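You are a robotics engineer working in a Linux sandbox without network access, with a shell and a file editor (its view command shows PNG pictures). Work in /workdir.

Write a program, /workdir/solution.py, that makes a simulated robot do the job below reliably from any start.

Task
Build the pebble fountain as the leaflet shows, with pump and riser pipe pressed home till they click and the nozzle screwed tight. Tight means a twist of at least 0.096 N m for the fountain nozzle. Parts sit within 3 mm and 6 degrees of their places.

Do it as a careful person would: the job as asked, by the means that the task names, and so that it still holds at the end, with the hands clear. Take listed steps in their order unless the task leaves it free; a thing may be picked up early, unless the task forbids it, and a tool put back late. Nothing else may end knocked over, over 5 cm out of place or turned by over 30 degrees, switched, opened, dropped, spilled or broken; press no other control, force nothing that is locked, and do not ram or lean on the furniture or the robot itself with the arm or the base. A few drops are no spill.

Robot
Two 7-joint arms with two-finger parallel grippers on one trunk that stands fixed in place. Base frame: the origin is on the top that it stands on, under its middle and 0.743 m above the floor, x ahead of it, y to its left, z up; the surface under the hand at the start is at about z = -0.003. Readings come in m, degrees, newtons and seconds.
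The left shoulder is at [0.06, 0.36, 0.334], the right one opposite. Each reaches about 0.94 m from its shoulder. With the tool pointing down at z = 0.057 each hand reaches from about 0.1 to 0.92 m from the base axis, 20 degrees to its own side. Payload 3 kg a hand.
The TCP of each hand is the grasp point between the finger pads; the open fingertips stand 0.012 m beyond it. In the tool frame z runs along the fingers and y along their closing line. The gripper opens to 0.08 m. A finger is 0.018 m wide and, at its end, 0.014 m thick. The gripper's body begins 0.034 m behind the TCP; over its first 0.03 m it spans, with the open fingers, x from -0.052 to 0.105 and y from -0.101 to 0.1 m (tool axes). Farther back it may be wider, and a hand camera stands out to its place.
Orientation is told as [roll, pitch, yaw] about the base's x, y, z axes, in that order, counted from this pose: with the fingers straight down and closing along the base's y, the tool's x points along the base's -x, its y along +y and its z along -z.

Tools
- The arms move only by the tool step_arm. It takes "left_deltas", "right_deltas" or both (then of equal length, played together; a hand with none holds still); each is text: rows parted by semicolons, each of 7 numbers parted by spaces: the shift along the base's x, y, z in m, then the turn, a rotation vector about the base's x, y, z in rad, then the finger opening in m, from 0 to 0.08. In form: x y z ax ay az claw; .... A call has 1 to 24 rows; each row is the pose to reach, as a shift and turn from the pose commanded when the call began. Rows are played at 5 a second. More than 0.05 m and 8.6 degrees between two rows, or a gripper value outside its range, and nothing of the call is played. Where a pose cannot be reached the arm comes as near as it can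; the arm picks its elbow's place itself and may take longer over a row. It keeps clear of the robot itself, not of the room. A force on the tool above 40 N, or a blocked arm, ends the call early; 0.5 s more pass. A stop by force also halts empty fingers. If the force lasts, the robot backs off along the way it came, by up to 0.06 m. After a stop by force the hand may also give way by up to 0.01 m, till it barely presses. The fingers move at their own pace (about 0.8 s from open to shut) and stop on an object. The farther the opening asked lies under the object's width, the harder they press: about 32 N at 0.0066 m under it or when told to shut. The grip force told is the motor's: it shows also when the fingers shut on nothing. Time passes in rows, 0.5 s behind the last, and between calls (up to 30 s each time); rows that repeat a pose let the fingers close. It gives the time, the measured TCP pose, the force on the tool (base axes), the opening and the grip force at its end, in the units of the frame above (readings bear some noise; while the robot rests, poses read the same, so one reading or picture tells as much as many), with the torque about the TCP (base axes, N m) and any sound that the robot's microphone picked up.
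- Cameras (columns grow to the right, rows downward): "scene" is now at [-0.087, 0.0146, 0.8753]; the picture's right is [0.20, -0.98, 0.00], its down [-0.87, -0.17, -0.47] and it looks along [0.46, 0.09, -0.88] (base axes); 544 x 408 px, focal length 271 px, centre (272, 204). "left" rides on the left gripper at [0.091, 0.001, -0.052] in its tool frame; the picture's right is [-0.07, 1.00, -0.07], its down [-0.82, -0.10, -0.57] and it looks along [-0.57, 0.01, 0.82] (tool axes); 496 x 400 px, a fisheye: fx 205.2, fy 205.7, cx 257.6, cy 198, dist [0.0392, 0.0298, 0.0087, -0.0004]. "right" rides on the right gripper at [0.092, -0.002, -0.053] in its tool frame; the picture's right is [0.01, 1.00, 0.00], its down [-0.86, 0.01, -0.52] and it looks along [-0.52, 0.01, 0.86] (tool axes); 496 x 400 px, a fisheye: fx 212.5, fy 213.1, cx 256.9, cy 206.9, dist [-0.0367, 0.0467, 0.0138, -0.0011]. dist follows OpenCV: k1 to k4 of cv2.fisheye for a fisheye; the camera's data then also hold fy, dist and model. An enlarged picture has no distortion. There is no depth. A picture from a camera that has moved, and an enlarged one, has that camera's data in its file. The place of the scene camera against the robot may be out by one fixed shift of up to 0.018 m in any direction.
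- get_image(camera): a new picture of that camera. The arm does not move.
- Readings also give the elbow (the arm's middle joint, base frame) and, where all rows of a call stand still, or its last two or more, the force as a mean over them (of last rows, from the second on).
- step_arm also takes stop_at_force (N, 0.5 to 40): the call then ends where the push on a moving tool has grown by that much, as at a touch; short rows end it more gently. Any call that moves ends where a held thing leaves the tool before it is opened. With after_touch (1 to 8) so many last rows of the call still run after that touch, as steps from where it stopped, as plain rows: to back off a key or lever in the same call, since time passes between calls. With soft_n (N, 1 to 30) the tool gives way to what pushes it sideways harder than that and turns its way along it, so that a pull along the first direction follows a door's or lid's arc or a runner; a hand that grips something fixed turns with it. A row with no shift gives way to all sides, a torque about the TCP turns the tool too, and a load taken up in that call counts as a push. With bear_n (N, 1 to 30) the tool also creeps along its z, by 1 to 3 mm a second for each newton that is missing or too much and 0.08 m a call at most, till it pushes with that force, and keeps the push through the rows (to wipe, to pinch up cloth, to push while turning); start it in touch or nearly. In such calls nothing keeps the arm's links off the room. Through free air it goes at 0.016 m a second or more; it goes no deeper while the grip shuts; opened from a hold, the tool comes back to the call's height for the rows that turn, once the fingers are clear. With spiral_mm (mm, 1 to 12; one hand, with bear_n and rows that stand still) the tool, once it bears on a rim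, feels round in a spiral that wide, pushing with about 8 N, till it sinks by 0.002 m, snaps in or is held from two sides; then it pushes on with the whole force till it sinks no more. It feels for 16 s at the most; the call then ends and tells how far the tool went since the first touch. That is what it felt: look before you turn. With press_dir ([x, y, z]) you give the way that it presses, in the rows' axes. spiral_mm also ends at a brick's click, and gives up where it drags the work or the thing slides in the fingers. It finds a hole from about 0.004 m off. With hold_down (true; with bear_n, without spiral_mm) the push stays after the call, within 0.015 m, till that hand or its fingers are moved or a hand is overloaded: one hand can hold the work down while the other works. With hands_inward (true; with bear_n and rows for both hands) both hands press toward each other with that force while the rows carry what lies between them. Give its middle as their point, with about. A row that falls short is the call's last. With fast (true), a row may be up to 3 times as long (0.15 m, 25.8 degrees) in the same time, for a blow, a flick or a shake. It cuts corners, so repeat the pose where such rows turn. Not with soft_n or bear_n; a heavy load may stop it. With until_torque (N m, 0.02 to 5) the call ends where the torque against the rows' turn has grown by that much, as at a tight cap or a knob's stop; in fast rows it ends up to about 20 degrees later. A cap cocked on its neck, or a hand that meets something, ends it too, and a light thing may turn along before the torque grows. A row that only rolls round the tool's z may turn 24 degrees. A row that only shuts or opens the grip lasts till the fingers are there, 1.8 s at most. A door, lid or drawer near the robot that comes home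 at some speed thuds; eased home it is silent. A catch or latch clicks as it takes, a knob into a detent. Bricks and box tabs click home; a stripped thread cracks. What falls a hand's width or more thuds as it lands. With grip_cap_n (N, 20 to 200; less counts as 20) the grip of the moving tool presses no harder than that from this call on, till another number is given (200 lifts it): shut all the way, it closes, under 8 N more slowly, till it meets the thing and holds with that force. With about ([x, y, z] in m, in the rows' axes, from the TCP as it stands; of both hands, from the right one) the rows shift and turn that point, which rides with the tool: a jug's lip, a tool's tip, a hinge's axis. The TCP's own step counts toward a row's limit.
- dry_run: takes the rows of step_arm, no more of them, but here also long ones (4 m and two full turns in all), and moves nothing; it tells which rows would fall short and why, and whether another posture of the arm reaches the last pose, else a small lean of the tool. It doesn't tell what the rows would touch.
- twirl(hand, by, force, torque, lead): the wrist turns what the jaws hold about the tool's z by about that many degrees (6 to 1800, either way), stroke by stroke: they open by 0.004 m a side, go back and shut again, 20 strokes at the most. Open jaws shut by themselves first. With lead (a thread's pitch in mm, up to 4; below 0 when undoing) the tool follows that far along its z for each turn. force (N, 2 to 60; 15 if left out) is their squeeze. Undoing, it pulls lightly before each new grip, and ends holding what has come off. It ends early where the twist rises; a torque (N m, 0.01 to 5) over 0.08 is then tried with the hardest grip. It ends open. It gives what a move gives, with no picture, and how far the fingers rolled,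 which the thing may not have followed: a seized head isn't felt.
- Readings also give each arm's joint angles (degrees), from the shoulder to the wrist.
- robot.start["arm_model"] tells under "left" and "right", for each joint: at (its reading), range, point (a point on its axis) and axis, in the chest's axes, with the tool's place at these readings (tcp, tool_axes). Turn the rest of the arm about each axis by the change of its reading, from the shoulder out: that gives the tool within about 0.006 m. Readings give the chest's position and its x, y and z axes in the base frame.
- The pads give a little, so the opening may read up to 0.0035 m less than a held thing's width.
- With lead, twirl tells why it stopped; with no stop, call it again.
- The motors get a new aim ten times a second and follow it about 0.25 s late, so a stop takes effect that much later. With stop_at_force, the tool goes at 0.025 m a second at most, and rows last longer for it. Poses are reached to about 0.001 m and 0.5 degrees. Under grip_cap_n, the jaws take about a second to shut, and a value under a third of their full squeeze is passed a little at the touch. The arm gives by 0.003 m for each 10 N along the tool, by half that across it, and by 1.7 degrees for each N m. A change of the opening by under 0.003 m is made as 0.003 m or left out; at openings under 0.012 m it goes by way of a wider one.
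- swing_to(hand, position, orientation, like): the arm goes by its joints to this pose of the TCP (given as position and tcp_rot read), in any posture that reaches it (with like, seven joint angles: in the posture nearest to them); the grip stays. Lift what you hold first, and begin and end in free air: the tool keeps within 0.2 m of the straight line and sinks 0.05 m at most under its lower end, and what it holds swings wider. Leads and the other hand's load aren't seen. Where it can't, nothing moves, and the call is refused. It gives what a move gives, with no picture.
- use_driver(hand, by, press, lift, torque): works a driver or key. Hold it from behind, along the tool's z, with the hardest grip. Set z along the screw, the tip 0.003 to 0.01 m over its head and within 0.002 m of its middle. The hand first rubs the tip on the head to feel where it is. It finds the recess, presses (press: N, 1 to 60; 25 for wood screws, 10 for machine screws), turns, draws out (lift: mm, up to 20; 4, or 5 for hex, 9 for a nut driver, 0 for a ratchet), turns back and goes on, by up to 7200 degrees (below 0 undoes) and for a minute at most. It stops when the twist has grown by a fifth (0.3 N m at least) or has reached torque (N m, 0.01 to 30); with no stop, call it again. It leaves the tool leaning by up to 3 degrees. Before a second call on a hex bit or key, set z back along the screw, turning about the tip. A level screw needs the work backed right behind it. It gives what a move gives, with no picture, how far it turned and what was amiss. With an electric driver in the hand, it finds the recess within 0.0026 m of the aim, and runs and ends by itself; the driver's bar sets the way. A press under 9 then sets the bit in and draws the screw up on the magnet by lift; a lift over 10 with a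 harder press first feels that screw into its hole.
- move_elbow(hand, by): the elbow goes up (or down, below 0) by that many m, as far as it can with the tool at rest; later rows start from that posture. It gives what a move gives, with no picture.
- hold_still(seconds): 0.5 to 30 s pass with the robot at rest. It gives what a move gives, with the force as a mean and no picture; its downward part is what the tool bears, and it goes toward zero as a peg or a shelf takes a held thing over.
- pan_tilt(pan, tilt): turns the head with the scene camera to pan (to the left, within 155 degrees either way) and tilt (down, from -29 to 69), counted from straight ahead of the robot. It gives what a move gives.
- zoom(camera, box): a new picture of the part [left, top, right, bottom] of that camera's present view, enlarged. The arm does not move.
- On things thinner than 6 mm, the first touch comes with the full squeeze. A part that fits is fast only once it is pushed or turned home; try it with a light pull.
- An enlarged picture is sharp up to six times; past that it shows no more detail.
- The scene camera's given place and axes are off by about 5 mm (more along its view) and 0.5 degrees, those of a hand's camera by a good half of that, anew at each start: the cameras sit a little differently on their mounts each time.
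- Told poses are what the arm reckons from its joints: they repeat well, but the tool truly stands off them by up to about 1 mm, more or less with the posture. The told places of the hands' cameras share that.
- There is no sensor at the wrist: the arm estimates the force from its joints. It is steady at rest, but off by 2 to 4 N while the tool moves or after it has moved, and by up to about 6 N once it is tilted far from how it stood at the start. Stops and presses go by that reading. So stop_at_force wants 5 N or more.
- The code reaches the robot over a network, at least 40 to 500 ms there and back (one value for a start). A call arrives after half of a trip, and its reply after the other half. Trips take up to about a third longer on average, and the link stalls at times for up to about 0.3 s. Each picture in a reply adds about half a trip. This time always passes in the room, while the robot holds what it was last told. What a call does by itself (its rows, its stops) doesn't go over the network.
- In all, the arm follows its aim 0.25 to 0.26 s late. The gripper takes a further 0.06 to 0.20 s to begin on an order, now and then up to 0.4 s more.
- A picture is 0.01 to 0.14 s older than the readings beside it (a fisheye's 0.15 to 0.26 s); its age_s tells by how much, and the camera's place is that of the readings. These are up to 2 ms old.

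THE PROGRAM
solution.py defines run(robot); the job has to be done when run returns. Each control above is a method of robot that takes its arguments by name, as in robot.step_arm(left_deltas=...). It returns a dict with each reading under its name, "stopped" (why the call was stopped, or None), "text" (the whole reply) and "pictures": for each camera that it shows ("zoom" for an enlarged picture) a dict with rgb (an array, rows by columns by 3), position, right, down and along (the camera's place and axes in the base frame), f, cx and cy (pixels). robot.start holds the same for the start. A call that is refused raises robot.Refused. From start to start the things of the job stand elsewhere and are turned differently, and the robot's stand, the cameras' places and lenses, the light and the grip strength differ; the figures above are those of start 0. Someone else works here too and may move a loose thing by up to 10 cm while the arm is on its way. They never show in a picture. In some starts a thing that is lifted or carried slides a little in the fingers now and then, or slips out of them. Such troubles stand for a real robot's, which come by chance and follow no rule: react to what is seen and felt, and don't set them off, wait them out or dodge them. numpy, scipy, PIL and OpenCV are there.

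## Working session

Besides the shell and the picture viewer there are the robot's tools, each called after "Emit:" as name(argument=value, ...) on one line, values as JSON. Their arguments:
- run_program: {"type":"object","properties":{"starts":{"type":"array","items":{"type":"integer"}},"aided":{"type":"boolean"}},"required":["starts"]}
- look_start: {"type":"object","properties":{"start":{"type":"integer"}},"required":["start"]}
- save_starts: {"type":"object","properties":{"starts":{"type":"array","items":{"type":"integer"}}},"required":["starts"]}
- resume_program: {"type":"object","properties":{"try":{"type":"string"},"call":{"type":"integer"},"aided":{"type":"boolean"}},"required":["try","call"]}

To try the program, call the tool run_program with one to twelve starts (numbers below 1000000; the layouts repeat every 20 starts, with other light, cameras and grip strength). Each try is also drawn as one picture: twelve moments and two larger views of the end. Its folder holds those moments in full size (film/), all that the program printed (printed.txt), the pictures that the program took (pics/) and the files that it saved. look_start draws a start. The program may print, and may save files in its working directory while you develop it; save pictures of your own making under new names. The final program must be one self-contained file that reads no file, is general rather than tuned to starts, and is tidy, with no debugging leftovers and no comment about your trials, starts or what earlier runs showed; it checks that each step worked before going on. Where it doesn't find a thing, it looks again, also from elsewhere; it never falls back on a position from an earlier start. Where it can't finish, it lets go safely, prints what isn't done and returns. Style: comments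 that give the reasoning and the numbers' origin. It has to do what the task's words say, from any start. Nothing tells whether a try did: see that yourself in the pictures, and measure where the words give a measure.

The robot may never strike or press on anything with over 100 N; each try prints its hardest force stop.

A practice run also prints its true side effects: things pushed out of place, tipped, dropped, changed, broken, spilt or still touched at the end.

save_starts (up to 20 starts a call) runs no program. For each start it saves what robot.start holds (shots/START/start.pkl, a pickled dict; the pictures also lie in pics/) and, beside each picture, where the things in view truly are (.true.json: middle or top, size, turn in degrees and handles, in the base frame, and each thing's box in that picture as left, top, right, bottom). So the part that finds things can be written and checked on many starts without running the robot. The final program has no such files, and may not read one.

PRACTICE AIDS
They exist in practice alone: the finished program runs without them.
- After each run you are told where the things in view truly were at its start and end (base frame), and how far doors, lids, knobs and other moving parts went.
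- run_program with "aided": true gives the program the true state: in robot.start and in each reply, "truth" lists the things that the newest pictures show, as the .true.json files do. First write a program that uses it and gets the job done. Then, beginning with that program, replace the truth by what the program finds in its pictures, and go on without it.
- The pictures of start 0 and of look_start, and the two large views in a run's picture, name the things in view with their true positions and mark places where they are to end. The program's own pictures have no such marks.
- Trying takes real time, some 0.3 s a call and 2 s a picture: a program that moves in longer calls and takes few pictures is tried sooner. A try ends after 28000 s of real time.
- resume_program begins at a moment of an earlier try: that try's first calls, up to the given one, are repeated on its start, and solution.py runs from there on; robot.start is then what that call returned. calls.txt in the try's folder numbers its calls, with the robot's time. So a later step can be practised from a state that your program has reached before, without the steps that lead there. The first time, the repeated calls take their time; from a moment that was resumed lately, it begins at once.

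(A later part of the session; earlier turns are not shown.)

```bash
cd /workdir && sed -n 1880,2340p solution.py
```

```text
        return best

    def layings(self, part, seat):
        """Moves that lay the part out in the open, turned to suit the next move."""
        step = 15 if any(self.takes(part, ANY_LEAN)) else 5
        turns = np.array([0, 90, 45, -45, -90, 135, -135, 180])[:part.kind.period // 45 or 1]
        most = 8 * len(turns) * any(self.takes(part, ANY_LEAN, step))
        for staged in islice(self.laid_out(part.resting(np.eye(3)), yaw_of(seat.T) + turns), most):
            later = self.fitting(staged, seat)
            move = later and self.transfer(part, staged, ANY_LEAN, step, most_drop=0.002)
            if move:
                yield move._replace(cost=move.cost + later.cost)

    def staging(self, part, seat):
        """The easiest of those moves; the longer it has looked, the less it asks."""
        best = None
        for count, move in enumerate(() if part.tumbled else self.layings(part, seat)):
            best = min(best or move, move, key=first)
            if best.cost < 2 * EASY + 3 + count + max(0, best.take.strain - EASY):  # no place mends a hard take
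                break
        return best or part.fallen and self.righting(part)

    def dragging(self, part, _):
        """A move that slides the part, under the shut fingers, to where a hand can take it with ease."""
        summit = np.r_[part.middle[:2], part.top]
        if part.kind is PIPE or not any(self.touches(summit, [0 * UP])):  # the pipe would topple
            return None
        underside = skin(part.boxes(), 0.004)
        ways = np.concatenate([circle(radius, 0, 16) for radius in (0.03, 0.06, 0.1, 0.15)])
        for ease, by in product((EASY, 2 * EASY, 4 * EASY), ways):
            shifts, goal = np.linspace(0 * by, by, 9), part.at(shifted(part.T, by))
            uneven = np.mean(abs(look_up(self.heights, FINE, underside + shifts[:, None]) - part.bottom) > 0.005, 1)
            if uneven.max() > uneven[0] or not any(take.strain < ease for take, *_ in self.takes(goal, FEW_LEANS, 30)):
                continue
            # The more the fingers lean, the sooner they slide off.
            rated = [(at.strain + 10 * (1 + at.tool[2, 2]), at) for at in self.touches(summit, shifts)]
            for cost, station in sorted(rated, key=first):
                postures = station.postures
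                for share in (0.25, 0.5, 1):
                    there = station.arm.kinematics.follow(postures, share * by - station.rise * UP)
                    clear, spare = self.margins(station.arm, np.nan_to_num(there, nan=999))
                    postures = postures[clear & np.all(spare > (share / 2 - 1) * SQUEEZE, 1)]
                if len(postures):
                    cost += ease + EASY * (1.5 + 3 * part.tumbled)  # for the moves still to come
                    return Move(cost, part, station._replace(postures=postures), goal, True)
        return None


# ---------------------------------------------------------------- moving and looking

TOUCH = 6       # N: the least push that the arms tell from their own noise
EMPTY = 0.004   # m: fingers that are shut further than this hold nothing
LEAST_SQUEEZE, FULL_SQUEEZE = 20, 200  # N: the range of grip_cap_n
BEARING = 0.002  # m: aiming so far into a thing presses on it with about 5 N
CREEP = 0.0015  # m a row; a stop comes 0.25 s late, which at this pace adds only some 6 N


class Arm:
    """One arm. Its moves count from the measured pose, so each makes up for what the last one fell short."""

    def __init__(self, rig, hand):
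        self.rig, self.hand = rig, hand
        self.kinematics = Kinematics(rig.readings, hand)
        self.stand = stand_balls(self.kinematics.shoulder)
        self.neighbour = None           # spheres round the other arm, which is parked
        self.opening = WIDEST
        self.lens = Picture(rig.readings["pictures"][hand], self.tool @ SIGHT)
        self.held = None                # the part in the fingers, in the tool's frame
        self.failures = []              # poses at which something went wrong
        self.trail = []                 # the postures from which its latest swings began

    def reading(self, name):
        return self.rig.readings[f"{self.hand}_{name}"]

    @property
    def tool(self):
        turned = Rotation.from_euler("xyz", self.reading("tcp_rot"), degrees=True).as_matrix()
        return pose(self.reading("position"), turned @ FINGERS_DOWN)

    @property
    def q(self):
        return np.array(self.reading("joint angles"))

    @property
    def width(self):
        return self.reading("gripper_width")

    @property
    def load(self):
        return load_balls(self.held, np.eye(4)) if self.held else NO_LOAD

    def part(self, tool):
        return self.held.at(tool @ self.held.T)

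    def boxes(self):
        _, upper, fore = arm_balls(self.kinematics, self.q)
        return cubes(np.r_[upper[0], fore[0], self.stand]) + self.hand_boxes(self.tool)

    def hand_boxes(self, tool):
        return [tool @ B for B in PALM + fingers(self.width)]

    def view_from(self, tool):
        """What the hand's camera would have in view from a pose."""
        view = copy(self.lens)
        view.carrier, view.screens = tool @ SIGHT, self.hand_boxes(tool)
        view.remount(self.rig.world.mounts[self.hand])
        return view

    def picture(self, around=None, screens=()):
        """A new picture, enlarged to the points `around` if there are any."""
        box = None if around is None else self.view_from(self.tool).frame(around)
        return self.rig.picture(self.hand, box, self.tool @ SIGHT, screens)

    def do(self, control, **arguments):
        stopped = self.rig.do(control, **arguments)
        if self.held and (self.width < EMPTY or "left the tool" in str(stopped)):
            kind, self.held = self.held.kind, None
            self.rig.world.lose(kind, self.tool[:3, 3])
            raise Trouble(f"the {kind.name} slipped out of the fingers")
        return stopped

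    def play(self, poses, **how):
        """Go through some poses, one a row; tells whether the hand got to the last."""
        start = self.tool
        rows = [[*(T - start)[:3, 3], *rotvec(T[:3, :3] @ start[:3, :3].T), self.opening] for T in poses]
        text = "; ".join(" ".join(f"{value:.5f}" for value in row) for row in rows)
        stopped = self.do("step_arm", **{self.hand + "_deltas": text}, **how)
        return not stopped and np.linalg.norm((poses[-1] - self.tool)[:3, 3]) < 0.005

    def follow(self, poses, **how):
        return all(self.play(poses[k:k + 24], **how) for k in range(0, len(poses), 24))

    def glide(self, T, step=0.025, rest=0, **how):
        """Go straight to a pose at `step` m a row, then stay for `rest` rows."""
        start = self.tool
        shift, twist = (T - start)[:3, 3], rotvec(T[:3, :3] @ start[:3, :3].T)
        count = 1 + int(max(np.linalg.norm(shift) / step, np.linalg.norm(twist) / 0.1))
        poses = [pose(start[:3, 3] + share * shift, from_rotvec(share * twist) @ start[:3, :3])
                 for share in np.arange(1, count + 1) / count] + [T] * rest
        return self.follow(poses, **how)

    def move(self, T, **how):
        """A glide through free air. It ends at rest, since pictures are a quarter of a second old."""
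        if not self.glide(T, rest=3, **how) and (self.rig.readings["stopped"] or not self.glide(T, rest=3, **how)):
            self.failures.append(T)
            raise Trouble(f"the {self.hand} hand fell short: {self.rig.readings['stopped'] or 'out of reach'}")

    def rise(self, by):
        self.move(shifted(self.tool, by * UP), step=0.01)

    def above(self, T):
        return (self.tool - T)[2, 3]

    def jaws(self, opening, squeeze=FULL_SQUEEZE):
        self.opening = opening
        self.play([self.tool] * (6 if squeeze == FULL_SQUEEZE else 12), grip_cap_n=squeeze)

    def push(self, force):
        """Press straight down with that force, then ease off.

        The arm gives by 0.4 mm a newton. Aiming no deeper keeps the palm off a part that slides in the fingers."""
        self.glide(shifted(self.tool, -(0.002 + 0.0004 * force) * UP), 0.0007, stop_at_force=force)
        for _ in range(8):
            if self.reading("contact_force")[2] > TOUCH:
                self.play([shifted(self.tool, 0.002 * UP)])

    def swing(self, a, b):
        """Go from one posture to another, in legs short enough that the tool's path stays nearly straight."""
        path = self.kinematics.forward(np.linspace(a, b, 15))[0]
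        places, T = path[:, :3, 3], path[-1]
        bulge = np.linalg.norm(places - np.linspace(places[0], places[-1], 15), axis=1).max()
        if bulge < 0.12 and places[[0, -1], 2].min() - places[:, 2].min() < 0.03 and self.swing_to(T, b):
            return
        if abs(b - a).max() < 20:  # the robot refuses to swing close to its own body, but it will glide there
            self.move(T)
        else:
            self.swing(a, (a + b) / 2)
            self.swing((a + b) / 2, b)

    def swing_to(self, T, like):
        """Tells whether the robot agreed."""
        angles = Rotation.from_matrix(T[:3, :3] @ FINGERS_DOWN).as_euler("xyz", degrees=True)
        try:
            stopped = self.do("swing_to", hand=self.hand, position=T[:3, 3].tolist(), orientation=angles.tolist(),
                              like=like.tolist())
        except Refusal:
            return False
        if stopped or abs(self.q - like).max() > 25:
            raise Trouble(f"the {self.hand} arm did not swing as planned: {stopped}")
        return True

    def withdraw(self, planner, least=0.0):
        """Rise straight up until the hand is free to swing."""
        rise = planner.rise_needed(self.tool, least, self.load)
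        if rise > 0.007:
            self.glide(shifted(self.tool, rise * UP))

    def travel(self, planner, goals):
        """Swing to one of some postures. If that fails, start higher up and go another way."""
        held = self.held
        for attempt in range(5):
            self.withdraw(planner, 0.08 * (attempt > 0 and self.tool[2, 3] < 0.4))
            try:
                for q in planner.route(self, goals, self.load, self.rig.random, direct=attempt < 2):
                    self.trail = self.trail[-11:] + [self.q]
                    self.swing(self.q, q)
                return
            except Trouble:
                if attempt == 4 or held is not self.held:
                    raise

    def park(self, planner):
        if abs(self.q - PARKED).max() > 10:
            self.travel(planner, [PARKED])

    def visit(self, planner, station):
        """Come to rest above a station, with the other arm out of the way."""
        for other in self.rig.arms:
            if other is not self:
                other.park(planner)
        held = self.held
        try:
            self.travel(planner, station.postures)
        except Trouble:
            if held is self.held:
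                self.failures.append(station.tool)
            raise
        self.move(shifted(station.tool, station.rise * UP))


class Rig:
    """The robot, with its latest readings."""

    def __init__(self, robot, world):
        self.robot, self.world, self.readings = robot, world, robot.start
        self.random = np.random.default_rng(0)
        self.clicks = 0
        self.arms = [Arm(self, hand) for hand in HANDS]
        for arm, other in (self.arms, self.arms[::-1]):
            T, upper, fore = arm_balls(other.kinematics, PARKED)
            arm.neighbour = np.r_[other.stand, upper[0], fore[0], hand_balls(T, NO_LOAD)[0]]

    def do(self, control, **arguments):
        """Call a control; returns why it stopped early, if it did."""
        try:
            self.readings = getattr(self.robot, control)(**arguments)
        except self.robot.Refused as refusal:
            raise Refusal(f"{control} was refused: {refusal}") from None
        self.clicks += any(word in str(self.readings.get("heard")) for word in ("snap", "click"))
        return self.readings["stopped"]

    def picture(self, camera, box=None, carrier=None, screens=()):
        if box is None:
            data = self.robot.get_image(camera=camera)["pictures"][camera]
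        else:
            data = self.robot.zoom(camera=camera, box=box)["pictures"]["zoom"]
        body = cubes(POST_BALLS[:-1]) + [B for arm in self.arms for B in arm.boxes()]
        picture = Picture(data, carrier, self.world.mounts[camera], body, box is None)
        picture.screens += [B for thing in screens for B in thing.boxes()]
        return picture


# ---------------------------------------------------------------- the job

TRIES = 8  # for each step
# A picture that shows nothing of what is sought can make the numerics fail; that, too, calls for a new look.
SETBACKS = (Trouble, ValueError, LookupError, ArithmeticError, cv2.error)
TIGHT = (0.125, 0.125, 0.125, 0.125, 0.11, 0.1)  # N m, call by call; 0.096 is asked, and the pads slip at about 0.19
# Where to try next (mm in the tool's level axes) when a part meets the rim of its seat. The camera
# looks along x, so that is where it judges worst.
PECKS = ((0, 0), (0, 0), (1.2, 0), (-1.2, 0), (0, 1.2), (0, -1.2), (2.4, 0), (-2.4, 0))


def surround(thing, margin):
    """Points round a thing, for an enlarged picture of it."""
    return (skin(thing.boxes(), 0.03)[:, None] + rectangle(margin, margin, 0)).reshape(-1, 3)


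def easiest(stations, purpose):
    station = min(filter(None, stations), key=lambda station: station.strain, default=None)
    if not station:
        raise Trouble(f"there is no way to {purpose}")
    return station


def best_views(views, count):
    """Of some pairs of a merit and a camera's shift, the shifts that show most and lie well apart."""
    def merit(some):
        apart = min(np.linalg.norm(a[1] - b[1]) for a, b in combinations(some, 2))
        return sum(map(first, some)) + min(0.6 * (count - 1), 10 * apart)
    return [shift for _, shift in max(combinations(views, count), key=merit, default=[(0, 0 * UP)])]


def nearest_turn(seat, yaw):
    """The seat's pose, turned as near to `yaw` as the part's symmetry allows."""
    period = seat.kind.period
    return upright(seat.place, yaw + (wrap(yaw_of(seat.T) - yaw, period) if period else 0))


class Job:
    def __init__(self, robot):
        self.world = World()
        self.rig = Rig(robot, self.world)
        self.arms = self.rig.arms
        self.calibrated = False
        self.refused = set()  # the kinds that were pushed without a click

    def planner(self, leave_out=None):
        # Until the cameras are calibrated, the map may be out by 0.03 m.
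        return Planner(self.world, self.arms, leave_out, doubtful=0.01 if self.calibrated else 0.04)

    # ---- getting to know the table

    def park_arms(self):
        if self.world.basin:
            planner = self.planner()
            for arm in self.arms:
                arm.park(planner)
            return
        # Before anything is known, they go straight up and back, over all that a table holds.
        for arm in self.arms:
            x, y, z = arm.tool[:3, 3]
            arm.glide(pose([min(x, 0.5), y, max(z, 0.42)], arm.tool[:3, :3]), step=0.04)
        for arm in self.arms:
            arm.swing(arm.q, PARKED)

    def scene_pictures(self, spots=()):
        """The head's view of the table, then enlarged pictures of some spots on it."""
        self.park_arms()
        self.rig.do("pan_tilt", pan=0, tilt=66)
        whole = self.rig.picture("scene")
        tiles = [self.rig.picture("scene", whole.frame(rectangle(0.26, 0.24, 0) + [x, y, 0])) for x, y in spots]
        return self.world.mark_ground("scene", [whole] + tiles, anew=True)

    def look_at(self, arm, planner, point, distance, lean, yaws=YAWS[::2]):
        """Point a hand's camera at something from about that far; tells whether it could."""
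        back = pose(-apply(SIGHT @ arm.lens.bracket, distance * UP))
        stations = [planner.station(arm, pose(point, tool_axes(yaw, lean)) @ back, 0) for yaw in yaws]
        for station in sorted(filter(None, stations), key=lambda station: station.strain + 30 * station.rise)[:3]:
            try:
                arm.visit(planner, station)
                return True
            except Trouble:
                continue
        return False

    def arms_over(self, planner, point, distance):
        """Bring each hand's camera in turn straight above a point, the nearer one first."""
        for arm in sorted(self.arms, key=lambda arm: np.linalg.norm(arm.tool[:3, 3] - point)):
            if self.look_at(arm, planner, point, distance, 35):
                yield arm

    def sight_fingertips(self, arm):
        """The fingertips tell how the camera is shifted on its mount, and how it is rolled."""
        pictures = [arm.picture(apply(arm.tool, slab(0.014, 0.012, -0.008, 0.018, y=y))) for y in (-0.043, 0.043)]
        found, steps = [], np.linspace(-0.009, 0.009, 7)
        for shift in sorted(product(steps, steps, steps[1::2]), key=np.linalg.norm):
            for picture in pictures:
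                picture.screens = []
                picture.remount(pose(shift))
            fit = Fit(fingertips(arm.width), pictures, arm.tool, 1, doubt(mount=(3, 0, 0.4)), 2)
            found.append((fit.closeness, pictures[0].mount))
            if fit.closeness > 0.68:  # laid on the wrong edges, it reaches about 0.45
                break
        self.world.mounts[arm.hand] = max(found, key=first)[1]

    def calibrate(self, arm):
        """Views of the basin from all round give the camera's true aim, the table's height and the kit's size."""
        world, planner, fits = self.world, self.planner(), []
        if not self.look_at(arm, planner, world.basin.place, 0.3, 35):
            raise Trouble(f"the {arm.hand} hand cannot look at the basin")
        self.sight_fingertips(arm)
        basin = world.spot_basin(world.mark_ground(arm.hand, [arm.picture()]), BASIN_SCALES)
        for view in range(4):
            yaws = 120 * view + np.arange(-30, 31, 15)
            if view == 0 or any(self.look_at(arm, planner, basin.place, *how, yaws) for how in ((0.22, 0), (0.27, 15))):
                pictures = [arm.picture(surround(basin, 0.015)), arm.picture(basin.place + circle(0.07, 0.015))]
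                rough = Fit(BASIN.shape, pictures[:1], basin.T, basin.scale, doubt(10, 10, yaw=3), 8)
                fits.append(Fit(BASIN.shape + BAYS, pictures, rough.T, basin.scale, doubt(5, 5, 2, 2), 2))
        return world.reconcile(arm.hand, fits)

    def measure_basin(self):
        world, overview = self.world, self.scene_pictures()
        world.basin = world.spot_basin(overview, BASIN_SCALES)
        world.map_clutter(overview)
        a, b = (self.calibrate(arm) for arm in self.arms)
        if not np.allclose(a.T, b.T, atol=[0.02] * 3 + [0.006]):
            raise Trouble("the two hands do not find the basin in the same place")
        world.basin = Thing(BASIN, upright((a.T + b.T)[:3, 3] / 2, yaw_of(a.T + b.T)), (a.scale + b.scale) / 2)

    def survey(self):
        """Look over the whole table, with the head and with each hand from two places that vary."""
        world = self.world
        if not self.calibrated:
            self.measure_basin()
        pictures = self.scene_pictures(product((0.17, 0.62), (-0.6, -0.2, 0.2, 0.6)))
        if not self.calibrated:
            world.line_up_scene(pictures)
            self.calibrated = True
        planner = self.planner()
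        spots = [(0.45, -0.2), (0.3, -0.58), (0.45, 0.2), (0.3, 0.58)] + 2 * world.hemmed_in
        if world.lost:  # it may lie behind the basin or the stack, or have rolled toward the robot
            spots += [world.basin.place + [0.15, 0, 0]] + [place - [0.1, 0, 0] for place in world.lost.values()]
        for spot in sorted(spots, key=lambda spot: spot[1]):
            arm = self.arms[int(spot[1] < 0)]
            below = np.r_[spot[:2] + self.rig.random.uniform(-0.05, 0.05, 2), 0]
            if self.look_at(arm, planner, below, 0.5, 35):
                views = [arm.picture(), arm.picture(below + circle(0.25, 0))]
                pictures += world.mark_ground(arm.hand, views, anew=True)
        world.take_stock(pictures)
        for kind in world.lost:
            self.seek(kind, pictures)
            world.map_clutter([picture for picture in pictures if picture.whole])

    def seek(self, kind, pictures):
        """Follow the leads to a fallen part, until a close look leaves no doubt."""
        world, found = self.world, []
        for picture in pictures:
            picture.screens = picture.robot + world.fountain()
        for lead in world.leads(kind, pictures):
            if all(part.quality < 0.5 for part in found):
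                found += self.size_up(lead)
        if found:
            world.recover(best_of(found))

    def close_view(self, arm, part, margin):
        picture = self.world.mark_ground(arm.hand, [arm.picture(), arm.picture(surround(part, margin))])[1]
        picture.screens += self.world.fountain()
        return picture

    def close_views(self, part):
        """Three pictures of a part from above. The hand only shifts between them, so they share the arm's error."""
        planner, fountain, pictures = self.planner(), self.world.fountain(), []
        distance, margin = (0.4, 0.11) if part.kind is DECK else (0.3, 0.035)
        for arm in self.arms_over(planner, part.middle, distance):
            arm.jaws(WIDEST)
            centre, views = arm.tool, []
            for offset in np.r_[circle(0, 0, 1), circle(0.05, 0, 8), circle(0.1, 0, 12)]:
                view = arm.view_from(shifted(centre, offset))
                view.screens += fountain
                if planner.can_sidestep(arm, centre, offset):
                    views.append((view.shows(surround(part, 0.01)).mean() - np.linalg.norm(offset), offset))
            for offset in best_views(views, 3) * (len(views) > 4):
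                arm.glide(shifted(centre, offset), rest=3)
                pictures.append(self.close_view(arm, part, margin))
                arm.glide(centre)
            if pictures:
                break
        return pictures

    def size_up(self, part):
        """Yields a fallen part as it is seen to lie, if it is there. Other things reach a quality of 0.35."""
        if part.kind is PIPE and not part.tumbled:  # that shows badly from above
            yield part
            return
        pictures = self.close_views(part)
        seen = pictures and self.world.close_up(part, pictures)
        if seen and seen.quality > 0.4:
            yield seen

    def check_neighbours(self, arm):
```

```bash
cd /workdir && sed -n 2340,2600p solution.py
```

```text
    def check_neighbours(self, arm):
        """Bare mat where a thing near the hand should be means that the map is out of date."""
        picture = self.world.mark_ground(arm.hand, [arm.picture()])[0]
        for thing in self.world.loose + [self.world.basin]:
            if thing.quality > SURE and np.linalg.norm(thing.place - arm.tool[:3, 3]) < 0.3:
                if np.mean(picture.marked(thing.core(), picture.bare) & picture.shows(thing.core())) > 0.6:
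                    self.world.mistaken.append(thing)
                    raise Trouble(f"the {thing.kind.name} is no longer where it was")

    # ---- taking a part

    def plan(self, seat, parts):
        """The best next move toward filling a seat with one of these parts."""
        planners, moves = [self.planner(leave_out=part) for part in parts], []
        for way in (Planner.fitting, Planner.staging, Planner.dragging):
            if not any(move.cost < 2 * EASY for move in moves):
                moves += filter(None, (way(planner, part, seat) for planner, part in zip(planners, parts)))
        return min(moves, key=lambda move: move.cost + 10 * (move.part.quality < SURE), default=None)

    def make_room(self, seat, parts):
        """No move serves. First look again, from more sides; then put a part that lies in the way aside."""
        world = self.world
        places, world.hemmed_in = world.hemmed_in, []
        for place in places:
            for other in sorted(world.loose, key=lambda thing: np.linalg.norm(thing.place - place))[1:4]:
                its_seat = world.seated(next(step for step in STEPS[world.done:] if step[0] is other.kind))
                if self.plan(its_seat, [other]):
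                    self.lay_down(self.fetch(its_seat, [other]))
                    return
        world.mistaken, world.hemmed_in = [], [part.place for part in parts[:1]]
        world.lost.setdefault(seat.kind, world.basin.place)
        for part in parts:
            part.fallen = True
        raise Trouble(f"no {seat.kind.name} " + ("can be reached" if parts else "is to be seen"))

    def examine(self, arm, part):
        """Settle from close by that the part is what it seemed, and just how it lies."""
        world, fits = self.world, {}
        picture = self.close_view(arm, part, 0.015)
        if part.kind is PIPE and part.tumbled:  # one view can only tell that it is still there
            if outline_contrast(part, *copper_view(picture, part, 3)) < 0.2:
                raise Trouble("the pipe is no longer where it was")
            return
        for kind in [part.kind] + LOOK_ALIKES.get(part.kind, []) * (not part.tumbled):
            turned = bool(kind.period) or part.tumbled
            guess = match_near(kind.shape, part, picture, 12, 8 * turned)
            fits[best_fit(kind, [picture], [guess], part.scale, doubt(3, 0.5, yaw=3 * turned), 2)] = kind
        fit = closest(fits)
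        if fit.support < 0.4 - 0.1 * part.tumbled or fits[fit] is not part.kind:
            world.mistaken.append(part)
            raise Trouble(f"the {part.kind.name} is not where it seemed to be")
        part.T, part.quality = pose([*fit.T[:2, 3], part.place[2]], fit.T[:3, :3]), CLOSE_UP
        world.learn_tints(part, [picture])

    def take(self, arm, part, grip):
        """Come down on a part, shut the fingers, see how it lies between them, and lift it."""
        kind = part.kind
        arm.opening = opening_for(part, grip)
        arm.move(shifted(grip, arm.above(grip) * UP))
        arm.move(shifted(grip, (part.top - tips_height(grip) + 0.012) * UP))
        # A fallen part may lie propped up, so that the fingers land early. That will do if they are beside it.
        early = not arm.glide(grip, 0.003, stop_at_force=TOUCH) and arm.above(grip) > 0.003
        if early:
            if not part.fallen or tips_height(arm.tool) > part.top - 0.005:
                arm.failures.append(grip)
                raise Trouble(f"the fingers met something beside the {kind.name}")
            arm.rise(0.003)
        arm.jaws(0, LEAST_SQUEEZE if kind in SOFT else FULL_SQUEEZE)
        narrowest = np.ptp(kind.solids[kind in (PIPE, DECK)], axis=0)[:2 + part.tumbled].min() * part.scale / 1000
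        if not 0.9 * narrowest - 0.003 < arm.width < width_across(part, grip) + 0.002:
            arm.jaws(opening_for(part, grip))
            self.world.mistaken.append(part)
            raise Trouble(f"the fingers did not close on the {kind.name}")
        picture = arm.picture(surround(part, 0.006))
        if part.tumbled:
            guesses = [squared(part, arm.tool).T] + [part.T] * (kind is not PIPE)
            sigma = doubt(1.5, 0.8, yaw=1) if kind is PIPE else doubt(2, 1, 3, 3)
        else:
            guesses = [part.T, match_near(kind.shape, part, picture, 3)]
            guesses += [shifted(part.T, arm.above(grip) * UP)] * bool(early)
            sigma = doubt(2, 0.8 + early, (kind is PIPE) + 2 * early, 2 * bool(kind.period), size=0.4)
        fit = closest(Fit(kind.shape, [picture], T, part.scale, sigma, 2) for T in guesses)
        arm.held = Thing(kind, inverse(arm.tool) @ fit.T, fit.scale, fallen=part.fallen)
        self.world.loose.remove(part)
        self.lift_off(arm)

    def lift_off(self, arm):
        """Lift the held part. If it reaches under an arm's stand, draw it out first, and lift it past that."""
        points = skin(arm.part(arm.tool).boxes()[:1], 0.008)
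        if berth(points) > 0:
            arm.rise(0.04)
            return
        up = np.clip(STAND_OVERHANG - 0.004 - points[:, 2].max(), 0.002, 0.025)
        heights = self.planner().heights
        ways = [by for radius in (0.01, 0.02, 0.03, 0.045, 0.06) for by in circle(radius, 0, 16)]
        out = min(ways, key=lambda by: np.mean(look_up(heights, FINE, points + by) > points[:, 2] + up)
                  + 0.1 * np.linalg.norm(by) - 10 * min(0, berth(points + by)))
        arm.rise(up)
        arm.glide(shifted(arm.tool, out), 0.005, stop_at_force=TOUCH)
        arm.glide(shifted(arm.tool, 0.14 * UP), 0.015)

    def drag(self, arm, part, tool, by):
        """Rest the shut fingers on a part and slide it along; they grip it better than the mat does."""
        arm.jaws(0)
        self.feel_down(arm, tool, 0.006, -0.004)
        arm.glide(shifted(arm.tool, -BEARING * UP))
        arm.glide(shifted(arm.tool, by - BEARING * UP), 0.003, stop_at_force=2.5 * TOUCH)
        arm.rise(0.04)
        arm.failures.append(tool)  # should the part have stayed behind, the next try goes another way
        part.T, part.quality = shifted(part.T, by), JUST_MOVED

    def check_hold(self, arm):
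        """See how the part lies in the fingers now: it may have slid down, and a long one may have swung."""
        part, kind = arm.part(arm.tool), arm.held.kind
        picture, turned, long = arm.picture(surround(part, 0.01)), bool(kind.period), kind is PIPE or kind.radius > 30
        fit = Fit(kind.shape, [picture], part.T, part.scale, doubt(1, 0.3, kind is PIPE, turned), 1)
        sigma, slides = doubt(2, 2, 2 * long, 2 * turned), np.arange(0, part.top - tips_height(arm.tool), 0.004)[:9]
        slid = fit
        for angle in (0, -7, 7)[:1 + 2 * long]:
            if angle == 0 or slid.support < 0.45:  # one view hardly tells a swing, so that is the last guess
                swung = arm.tool @ pose(rotation=turn([0, 1, 0], angle)) @ arm.held.T
                slid = closest([slid] + [Fit(kind.shape, [picture], shifted(swung, -down * UP), part.scale, sigma, 2)
                                         for down in slides])
        if slid.closeness > fit.closeness + 0.08:  # its further freedoms alone gain up to that
            fit = slid
        if fit.support < 0.25:
            raise Trouble(f"the {kind.name} has shifted in the fingers")
        arm.held.T = inverse(arm.tool) @ fit.T

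    def feel_down(self, arm, home, depth, end):
        """Go down to `end` above a pose, most slowly from `depth` on; returns how far above it the hand got.

        The joints stick a little, so it goes in legs, each of which takes out the last one's error."""
        arm.move(shifted(home, arm.above(home) * UP))
        for height, step in ((depth + 0.01, 0.005), (depth + 0.003, 0.004), (max(end, depth - 0.014), CREEP),
                             (end + 0.004, 0.004), (end, CREEP)):
            if height < arm.above(home) - 0.0007:
                if not arm.glide(shifted(home, height * UP), step, stop_at_force=TOUCH):
                    break
        return arm.above(home)

    def let_go(self, arm):
        part = arm.part(arm.tool)
        arm.held = None
        arm.jaws(min(WIDEST, max(arm.width + 2 * PLAY, 0.028)))
        return part

    def lay_down(self, arm, wanted=()):
        """Set the held part on the table: in one of the wanted poses, or else wherever there is room."""
        planner, opening, load = self.planner(), arm.width + 2 * PLAY, arm.load

        def stations(goals):
            found = (planner.delivery(arm, T @ inverse(arm.held.T), opening, load, MOST_FALL + 0.004) for T in goals)
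            return list(islice(filter(None, found), 12))

        anywhere = ((laid.T for laid in planner.laid_out(rest, YAWS[::2])) for rest in rests(arm.held, opening))
        choice = next(filter(None, map(stations, [wanted, *anywhere])), [])
        station = easiest(choice, f"put the {arm.held.kind.name} down")
        arm.visit(planner, station)
        arm.move(shifted(station.tool, 0.045 * UP))
        self.feel_down(arm, station.tool, 0.006, -0.002)
        rest = arm.held.resting(arm.part(station.tool).T[:3, :3])
        part = rest.at(shifted(rest.T, [*self.let_go(arm).middle[:2], self.world.table]))
        part.quality = JUST_MOVED
        self.world.loose.append(part)
        closing = arm.tool[:3, 1]  # the fingers leave along their own faces, since the part may lean on one
        arm.move(shifted(arm.tool, 0.05 * unit(UP - closing[2] * closing)), step=0.01)

    # ---- fitting it

    def landmark(self, seat):
        """The thing that a part goes onto, its edges that show where, and the mouth of the seat."""
        world = self.world
        under = [thing for thing in world.built() if np.linalg.norm((thing.place - seat.place)[:2]) < 0.01]
        if under:
            thing = max(under, key=lambda thing: thing.top)
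            return thing, PIPE_TIP if thing.kind is PIPE else thing.kind.shape, thing.top
        if seat.kind is CUP:
            return seat, CUP_RING, seat.place[2] + SHALLOW[CUP][0]
        return world.basin, BAYS, seat.place[2] + 0.008

    def measure_seat(self, arm, planner, seat):
        """Where the seat is for this hand: seen past the held part from two sides, in the posture that will fit it."""
        basin, (thing, shape, mouth) = self.world.basin, self.landmark(seat)
        others = [other for other in self.world.built() if other.top > mouth + 0.001]
        walls = self.world.walls()
        above = shifted(nearest_turn(seat, yaw_of(arm.part(arm.tool).T)) @ inverse(arm.held.T),
                        (planner.limits(seat)["clearance"] + 0.015) * UP)
        spot = np.r_[seat.place[:2], mouth]
        views = []
        # The deck fits the basin to half a degree, so it is moved aside till the basin's rim shows as well.
        radii = (0.12, 0.14) if seat.kind is DECK else (0.03, 0.045, 0.06, 0.08, 0.1)
        for offset in np.concatenate([circle(radius, 0, 12) for radius in radii]):
            tool = shifted(above, offset)
            view = arm.view_from(tool)
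            view.screens += walls + [B for other in others + [arm.part(tool)] for B in other.boxes()]
            shown = view.shows(spot + circle(0.012 if thing.kind is PIPE else 0.028, 0, 24)).mean()
            if planner.can_sidestep(arm, above, offset):
                views.append((shown - 3 * np.linalg.norm(offset), offset))
        offsets, pictures, wide = best_views(views, 2), [], []
        arm.move(above)
        for offset in offsets:
            arm.move(shifted(above, offset))
            radius = {PIPE: 0.02, BASIN: 0.06}.get(thing.kind, 0.04)
            pictures.append(arm.picture(spot + circle(radius, 0), others + [arm.part(arm.tool)]))
            pictures[-1].screens += walls
            if seat.kind is DECK or offset is offsets[-1]:
                wide.append(arm.picture(surround(basin, 0.01), self.world.built() + [arm.part(arm.tool)]))
        whole = Fit(BASIN.shape, wide, basin.T, basin.scale, doubt(2, 1, yaw=1), 2)
        guesses = [thing.T] + [match_near(shape, thing, picture, 6) for picture in pictures]
        sigma = doubt(across=3, height=1, yaw=2 * (thing.kind is BASIN))
        fit = closest(Fit(shape, pictures, T, thing.scale, sigma, 1.5) for T in guesses)
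        if fit.support < 0.3 or whole.seen > 0.3 and whole.support < 0.4:
            raise Trouble(f"the seat of the {seat.kind.name} is not where it was")
        correction = fit.T @ inverse(thing.T)
        turned = whole.moved[5] * (seat.kind is DECK)
        return seat.at(correction @ seat.T @ upright([0, 0, 0], turned)), apply(correction, spot)[2]

    def insert(self, arm, seat):
        """Bring the held part down into its seat, or onto the pipe as far as the hand can follow."""
        kind, planner, opening = seat.kind, self.planner(), arm.width + 2 * PLAY
        limits = planner.limits(seat)
        limits["most_drop"] += 0.004
        arm.visit(planner, easiest((planner.delivery(arm, T @ inverse(arm.held.T), opening, arm.load, **limits)
                                    for T in equivalents(seat)), f"fit the {kind.name} as it is held"))
        for peck in PECKS:
            self.check_hold(arm)
            found, mouth = self.measure_seat(arm, planner, seat)
            yaw = yaw_of(arm.part(arm.tool).T)
            home = nearest_turn(found, yaw) @ inverse(arm.held.T)
            home = shifted(home, turn(UP, yaw_of(home)) @ [*peck, 0] / 1000)
            depth, short = mouth - found.place[2], 0.0
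            if kind in SHALLOW:
                # It enters by less than the cameras can tell, so it first feels the mouth's height beside the seat.
                sink, aside = SHALLOW[kind]
                felt = self.feel_down(arm, shifted(home, aside * home[:3, 1]), depth, depth - 0.005)
                depth = np.clip(felt, depth - 0.003, depth + 0.003)
                short = depth - sink
                arm.rise(0.012)
            elif kind.drop:
                short = planner.lift_needed(nearest_turn(seat, yaw) @ inverse(arm.held.T), opening)
            left = self.feel_down(arm, home, depth, short - 0.0015 * (not kind.drop))
            if kind in (PUMP, FILTER) and 0.004 < left < depth - 0.001:  # its rounded edge is in, and will guide it
                arm.push(2 * TOUCH)
                left = arm.above(home)
            if left < short + min(0.004, 0.55 * (depth - short)):
                return
            arm.rise(max(0, limits["clearance"] - left) + 0.02)
        raise Trouble(f"the {kind.name} does not go into its seat")

    def press_home(self, arm, seat, clicks_before):
        """Push until it clicks, which takes up to 25 N.

        That is about all the pads can hold. So on a part that has refused before, they end by bearing on its shoulder.
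        """
        for k, force in enumerate((18, 30, 33) + (33, 33) * (seat.kind in self.refused)):
            if self.rig.clicks > clicks_before:
                break
            if k == 3:
                self.let_go(arm)
                arm.rise(seat.solids()[-1][:, 2].min() + 0.004 - tips_height(arm.tool))
```

```bash
cd /workdir && sed -n 2600,2810p solution.py
```

```text
                arm.rise(seat.solids()[-1][:, 2].min() + 0.004 - tips_height(arm.tool))
                arm.jaws(0)
                arm.held = seat.at(inverse(arm.tool) @ seat.T)
            arm.push(force)
        if self.rig.clicks == clicks_before:
            self.refused.add(seat.kind)
            raise Trouble(f"the {seat.kind.name} did not click")

    def fetch(self, seat, parts):
        """Get one of the parts into a hand that can fit it; returns that arm."""
        for _ in range(12):
            if parts and parts[0].fallen and parts[0].quality == JUST_MOVED:
                parts = [self.world.recover(part) for part in self.size_up(parts[0])]
                if not parts:
                    raise Trouble(f"the {seat.kind.name} did not stay where it was put")
            move = self.plan(seat, parts)
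            if not move:
                self.make_room(seat, parts)
                continue
            arm, part, planner, grip = move.take.arm, move.part, self.planner(leave_out=move.part), move.take.tool
            parts, expected = [part], copy(part)
            if part.quality < CLOSE_UP or not np.allclose(arm.tool[:2], grip[:2], atol=[0.15] * 3 + [0.025]):
                arm.opening = WIDEST
                arm.visit(self.planner(), move.take)
                self.check_neighbours(arm)
                arm.move(shifted(grip, max(HOVER, planner.lift_needed(grip, WIDEST) + 0.02) * UP))
                self.examine(arm, part)
            # A plan holds if it was made after a close look, which this one bears out.
            if expected.quality == CLOSE_UP and np.allclose(part.T, expected.T, atol=[0.05] * 3 + [0.005]):
                grip = part.T @ inverse(expected.T) @ grip
                if move.dragged:
                    self.drag(arm, part, grip, move.goal.place - expected.place)
                    continue
                self.take(arm, part, grip)
                if move.goal is seat:
                    return arm
                self.lay_down(arm, equivalents(move.goal) if move.goal else ())
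                parts = self.world.loose[-1:]
        raise Trouble(f"no hand gets a good hold of the {seat.kind.name}")

    def fill(self, seat):
        """Put in the part of one step."""
        parts = [part for part in self.world.loose if part.kind is seat.kind]
        # One that has fallen comes first: it may lie in the way of the build.
        arm = self.fetch(seat, [part for part in parts if part.fallen and part.quality == CLOSE_UP] or parts)
        clicks = self.rig.clicks
        self.insert(arm, seat)
        if seat.kind in (PUMP, PIPE):
            self.press_home(arm, seat, clicks)
        elif seat.kind is FILTER:
            arm.push(20)  # it rubs in its frame, so it would stay at the height where the fingers leave it
            if arm.part(arm.tool).place[2] > seat.place[2] + 0.003:
                raise Trouble("the filter does not go down in its frame")
        if self.let_go(arm).fallen or len(parts) == 1:
            self.world.lost.pop(seat.kind, None)
        self.world.done += 1
        arm.rise(0.05)

    # ---- finishing a step

    def tighten(self, seat):
        """Screw the nozzle down from above until the twist is reached."""
        planner, pipe = self.planner(), self.world.fitted(PIPE)
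        nozzle = seat.at(upright([*seat.place[:2], pipe.top - SHALLOW[NOZZLE][0]]))
        station = easiest((planner.station(arm, grip_on(nozzle, yaw, 0), 0.03) for arm in self.arms for yaw in YAWS),
                          "turn the nozzle")
        arm = station.arm
        arm.opening = opening_for(nozzle, station.tool)
        arm.visit(planner, station)
        picture = arm.picture(surround(nozzle, 0.015))
        guesses = [match_near(NOZZLE.shape, thing, picture, 6) for thing in (nozzle, seat)]
        fit = best_fit(NOZZLE, [picture], guesses, nozzle.scale, doubt(3, 1), 2)
        if fit.support < 0.3:
            self.world.take_back()
            raise Trouble("the nozzle did not stay on the pipe")
        grip = shifted(station.tool, fit.T[:3, 3] - nozzle.place)
        self.feel_down(arm, grip, 0.003, 0)
        for torque in TIGHT:
            stopped = self.rig.do("twirl", hand=arm.hand, by=720, force=20, torque=torque, lead=NOZZLE_PITCH)
            if stopped:
                break
        arm.opening, sunk = arm.width, -arm.above(station.tool)
        arm.rise(0.04)
        if "torque asked" not in str(stopped) or sunk < 0.003:
            raise Trouble(f"the nozzle is not tight: {stopped}")

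    def measure_turn(self, seat):
        """How far a part on the pipe is turned from its seat, seen from straight above together with the basin."""
        basin = self.world.basin
        for arm in self.arms_over(self.planner(), seat.place, 0.3):
            picture = arm.picture(surround(basin, 0.01), [self.world.fitted(PIPE)])
            base = Fit(BASIN.shape, [picture], basin.T, basin.scale, doubt(2, 2, yaw=1), 3).T
            seat = seat.at(base @ inverse(basin.T) @ seat.T)
            if seat.kind is not DECK:
                picture = arm.picture(surround(seat, 0.02), [self.world.fitted(PIPE)])
            guesses = [match_near(seat.kind.shape, seat.at(shifted(seat.T, up * UP)), picture, 2, turned)
                       for up, turned in ((0, 0), (0, 40), (0.01, 4))]
            fit = closest(Fit(seat.kind.shape, [picture], T, seat.scale, doubt(2, 3, yaw=3), 2) for T in guesses)
            if fit.support > 0.3:
                return wrap(yaw_of(fit.T) - yaw_of(seat.T))
        raise Trouble(f"the {seat.kind.name} is not to be seen on the pipe")

    def touch(self, seat, askew, end):
        """Rest the shut fingers on one end of a part on the pipe; returns the arm, and how much too high the end is."""
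        planner = self.planner()
        length, _, height = seat.kind.solids[0].max(0) * seat.scale / 1000
        spot = apply(seat.T @ upright([0, 0, 0], askew), [0.72 * end * length, 0, height])
        station = easiest(planner.touches(spot, circle(0.005, 0, 6)), f"touch the {seat.kind.name}")
        station.arm.opening = 0
        station.arm.visit(planner, station)
        return station.arm, self.feel_down(station.arm, station.tool, 0.01, -0.005)

    def drag_round(self, arm, centre, angles):
        """Lead the resting fingers round the pipe, through some angles, at half a degree a row."""
        resting = inverse(pose(centre)) @ shifted(arm.tool, -BEARING * UP)
        legs = [np.linspace(a, b, 2 + int(2 * abs(b - a))) for a, b in zip([0] + angles, angles)]
        arm.follow([upright(centre, angle) @ resting for angle in np.concatenate(legs)])

    def true_up(self, seat):
        """Turn a pebble back if it has swung round on its way down the pipe."""
        for end in (1, -1, 1, -1):
            askew = self.measure_turn(seat)
            if abs(askew) < 3:
                return
            arm, _ = self.touch(seat, askew, end)
            self.drag_round(arm, seat.place, [-askew - np.sign(askew)])  # the arm gives by about a degree's worth
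            arm.rise(0.04)
        raise Trouble(f"the {seat.kind.name} does not point the right way")

    def settle(self, deck):
        """The deck mostly lands on the basin's rim, 10 mm too high. Turned to and fro, it drops in."""
        ends_down = 0
        for end in (1, -1) * 4:
            askew = 0 if ends_down else self.measure_turn(deck)
            arm, high = self.touch(deck, askew, end)
            ends_down = ends_down + 1 if high < 0.004 else 0
            if not ends_down:
                self.drag_round(arm, deck.place, [angle - askew for angle in (3, -3, 0)])
            arm.rise(0.04)
            if ends_down == 2:
                return
        raise Trouble("the deck does not sink into the basin")

    def finish(self, seat):
        if seat.kind is NOZZLE:
            self.tighten(seat)
        elif seat.kind is DECK:
            self.settle(seat)
        elif seat.kind in PEBBLES:
            self.true_up(seat)

    # ---- all of it

    def free_hands(self):
        for arm in self.arms:
            if arm.held:
                self.world.lost[arm.held.kind], arm.held.fallen = arm.tool[:3, 3], True
                self.lay_down(arm)

    def mend_stack(self):
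        """A falling part may have struck the top pebble and turned it."""
        pebbles = [thing for thing in self.world.built() if thing.kind in PEBBLES]
        jolted, self.world.jolted = self.world.jolted, False
        if pebbles and jolted:
            self.true_up(pebbles[-1])

    def build(self):
        """Go through the steps. After any trouble, look over the whole table again."""
        world, surveyed, tries = self.world, False, 0
        while world.checked < len(STEPS) and tries < TRIES:
            try:
                if not surveyed:
                    self.free_hands()
                    self.survey()
                    self.mend_stack()
                    surveyed = True
                seat = world.seated(STEPS[world.checked])
                if world.done == world.checked:
                    self.fill(seat)
                self.finish(seat)
                world.checked, world.hemmed_in, tries = world.done, [], 0
            except SETBACKS as trouble:
                print(trouble)
                surveyed, tries = False, tries + 1

    def stand_clear(self):
        """Empty the hands and park them. A part for which no room is found is eased down on what lies beneath."""
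        for attempt, arm in product(range(3), self.arms):
            try:
                if arm.held and attempt:
                    height = arm.part(arm.tool).place[2] - self.world.table
                    arm.glide(shifted(arm.tool, -height * UP), 0.003, stop_at_force=TOUCH)
                    self.let_go(arm)
                self.free_hands()
                arm.park(self.planner())
            except SETBACKS as trouble:
                print(trouble)


def run(robot):
    job = Job(robot)
    job.build()
    if job.world.basin:
        job.stand_clear()
    undone = [step[0].name for step in STEPS[job.world.checked:]]
    print("Not done: " + ", ".join(undone) if undone else "The fountain is built.")
```

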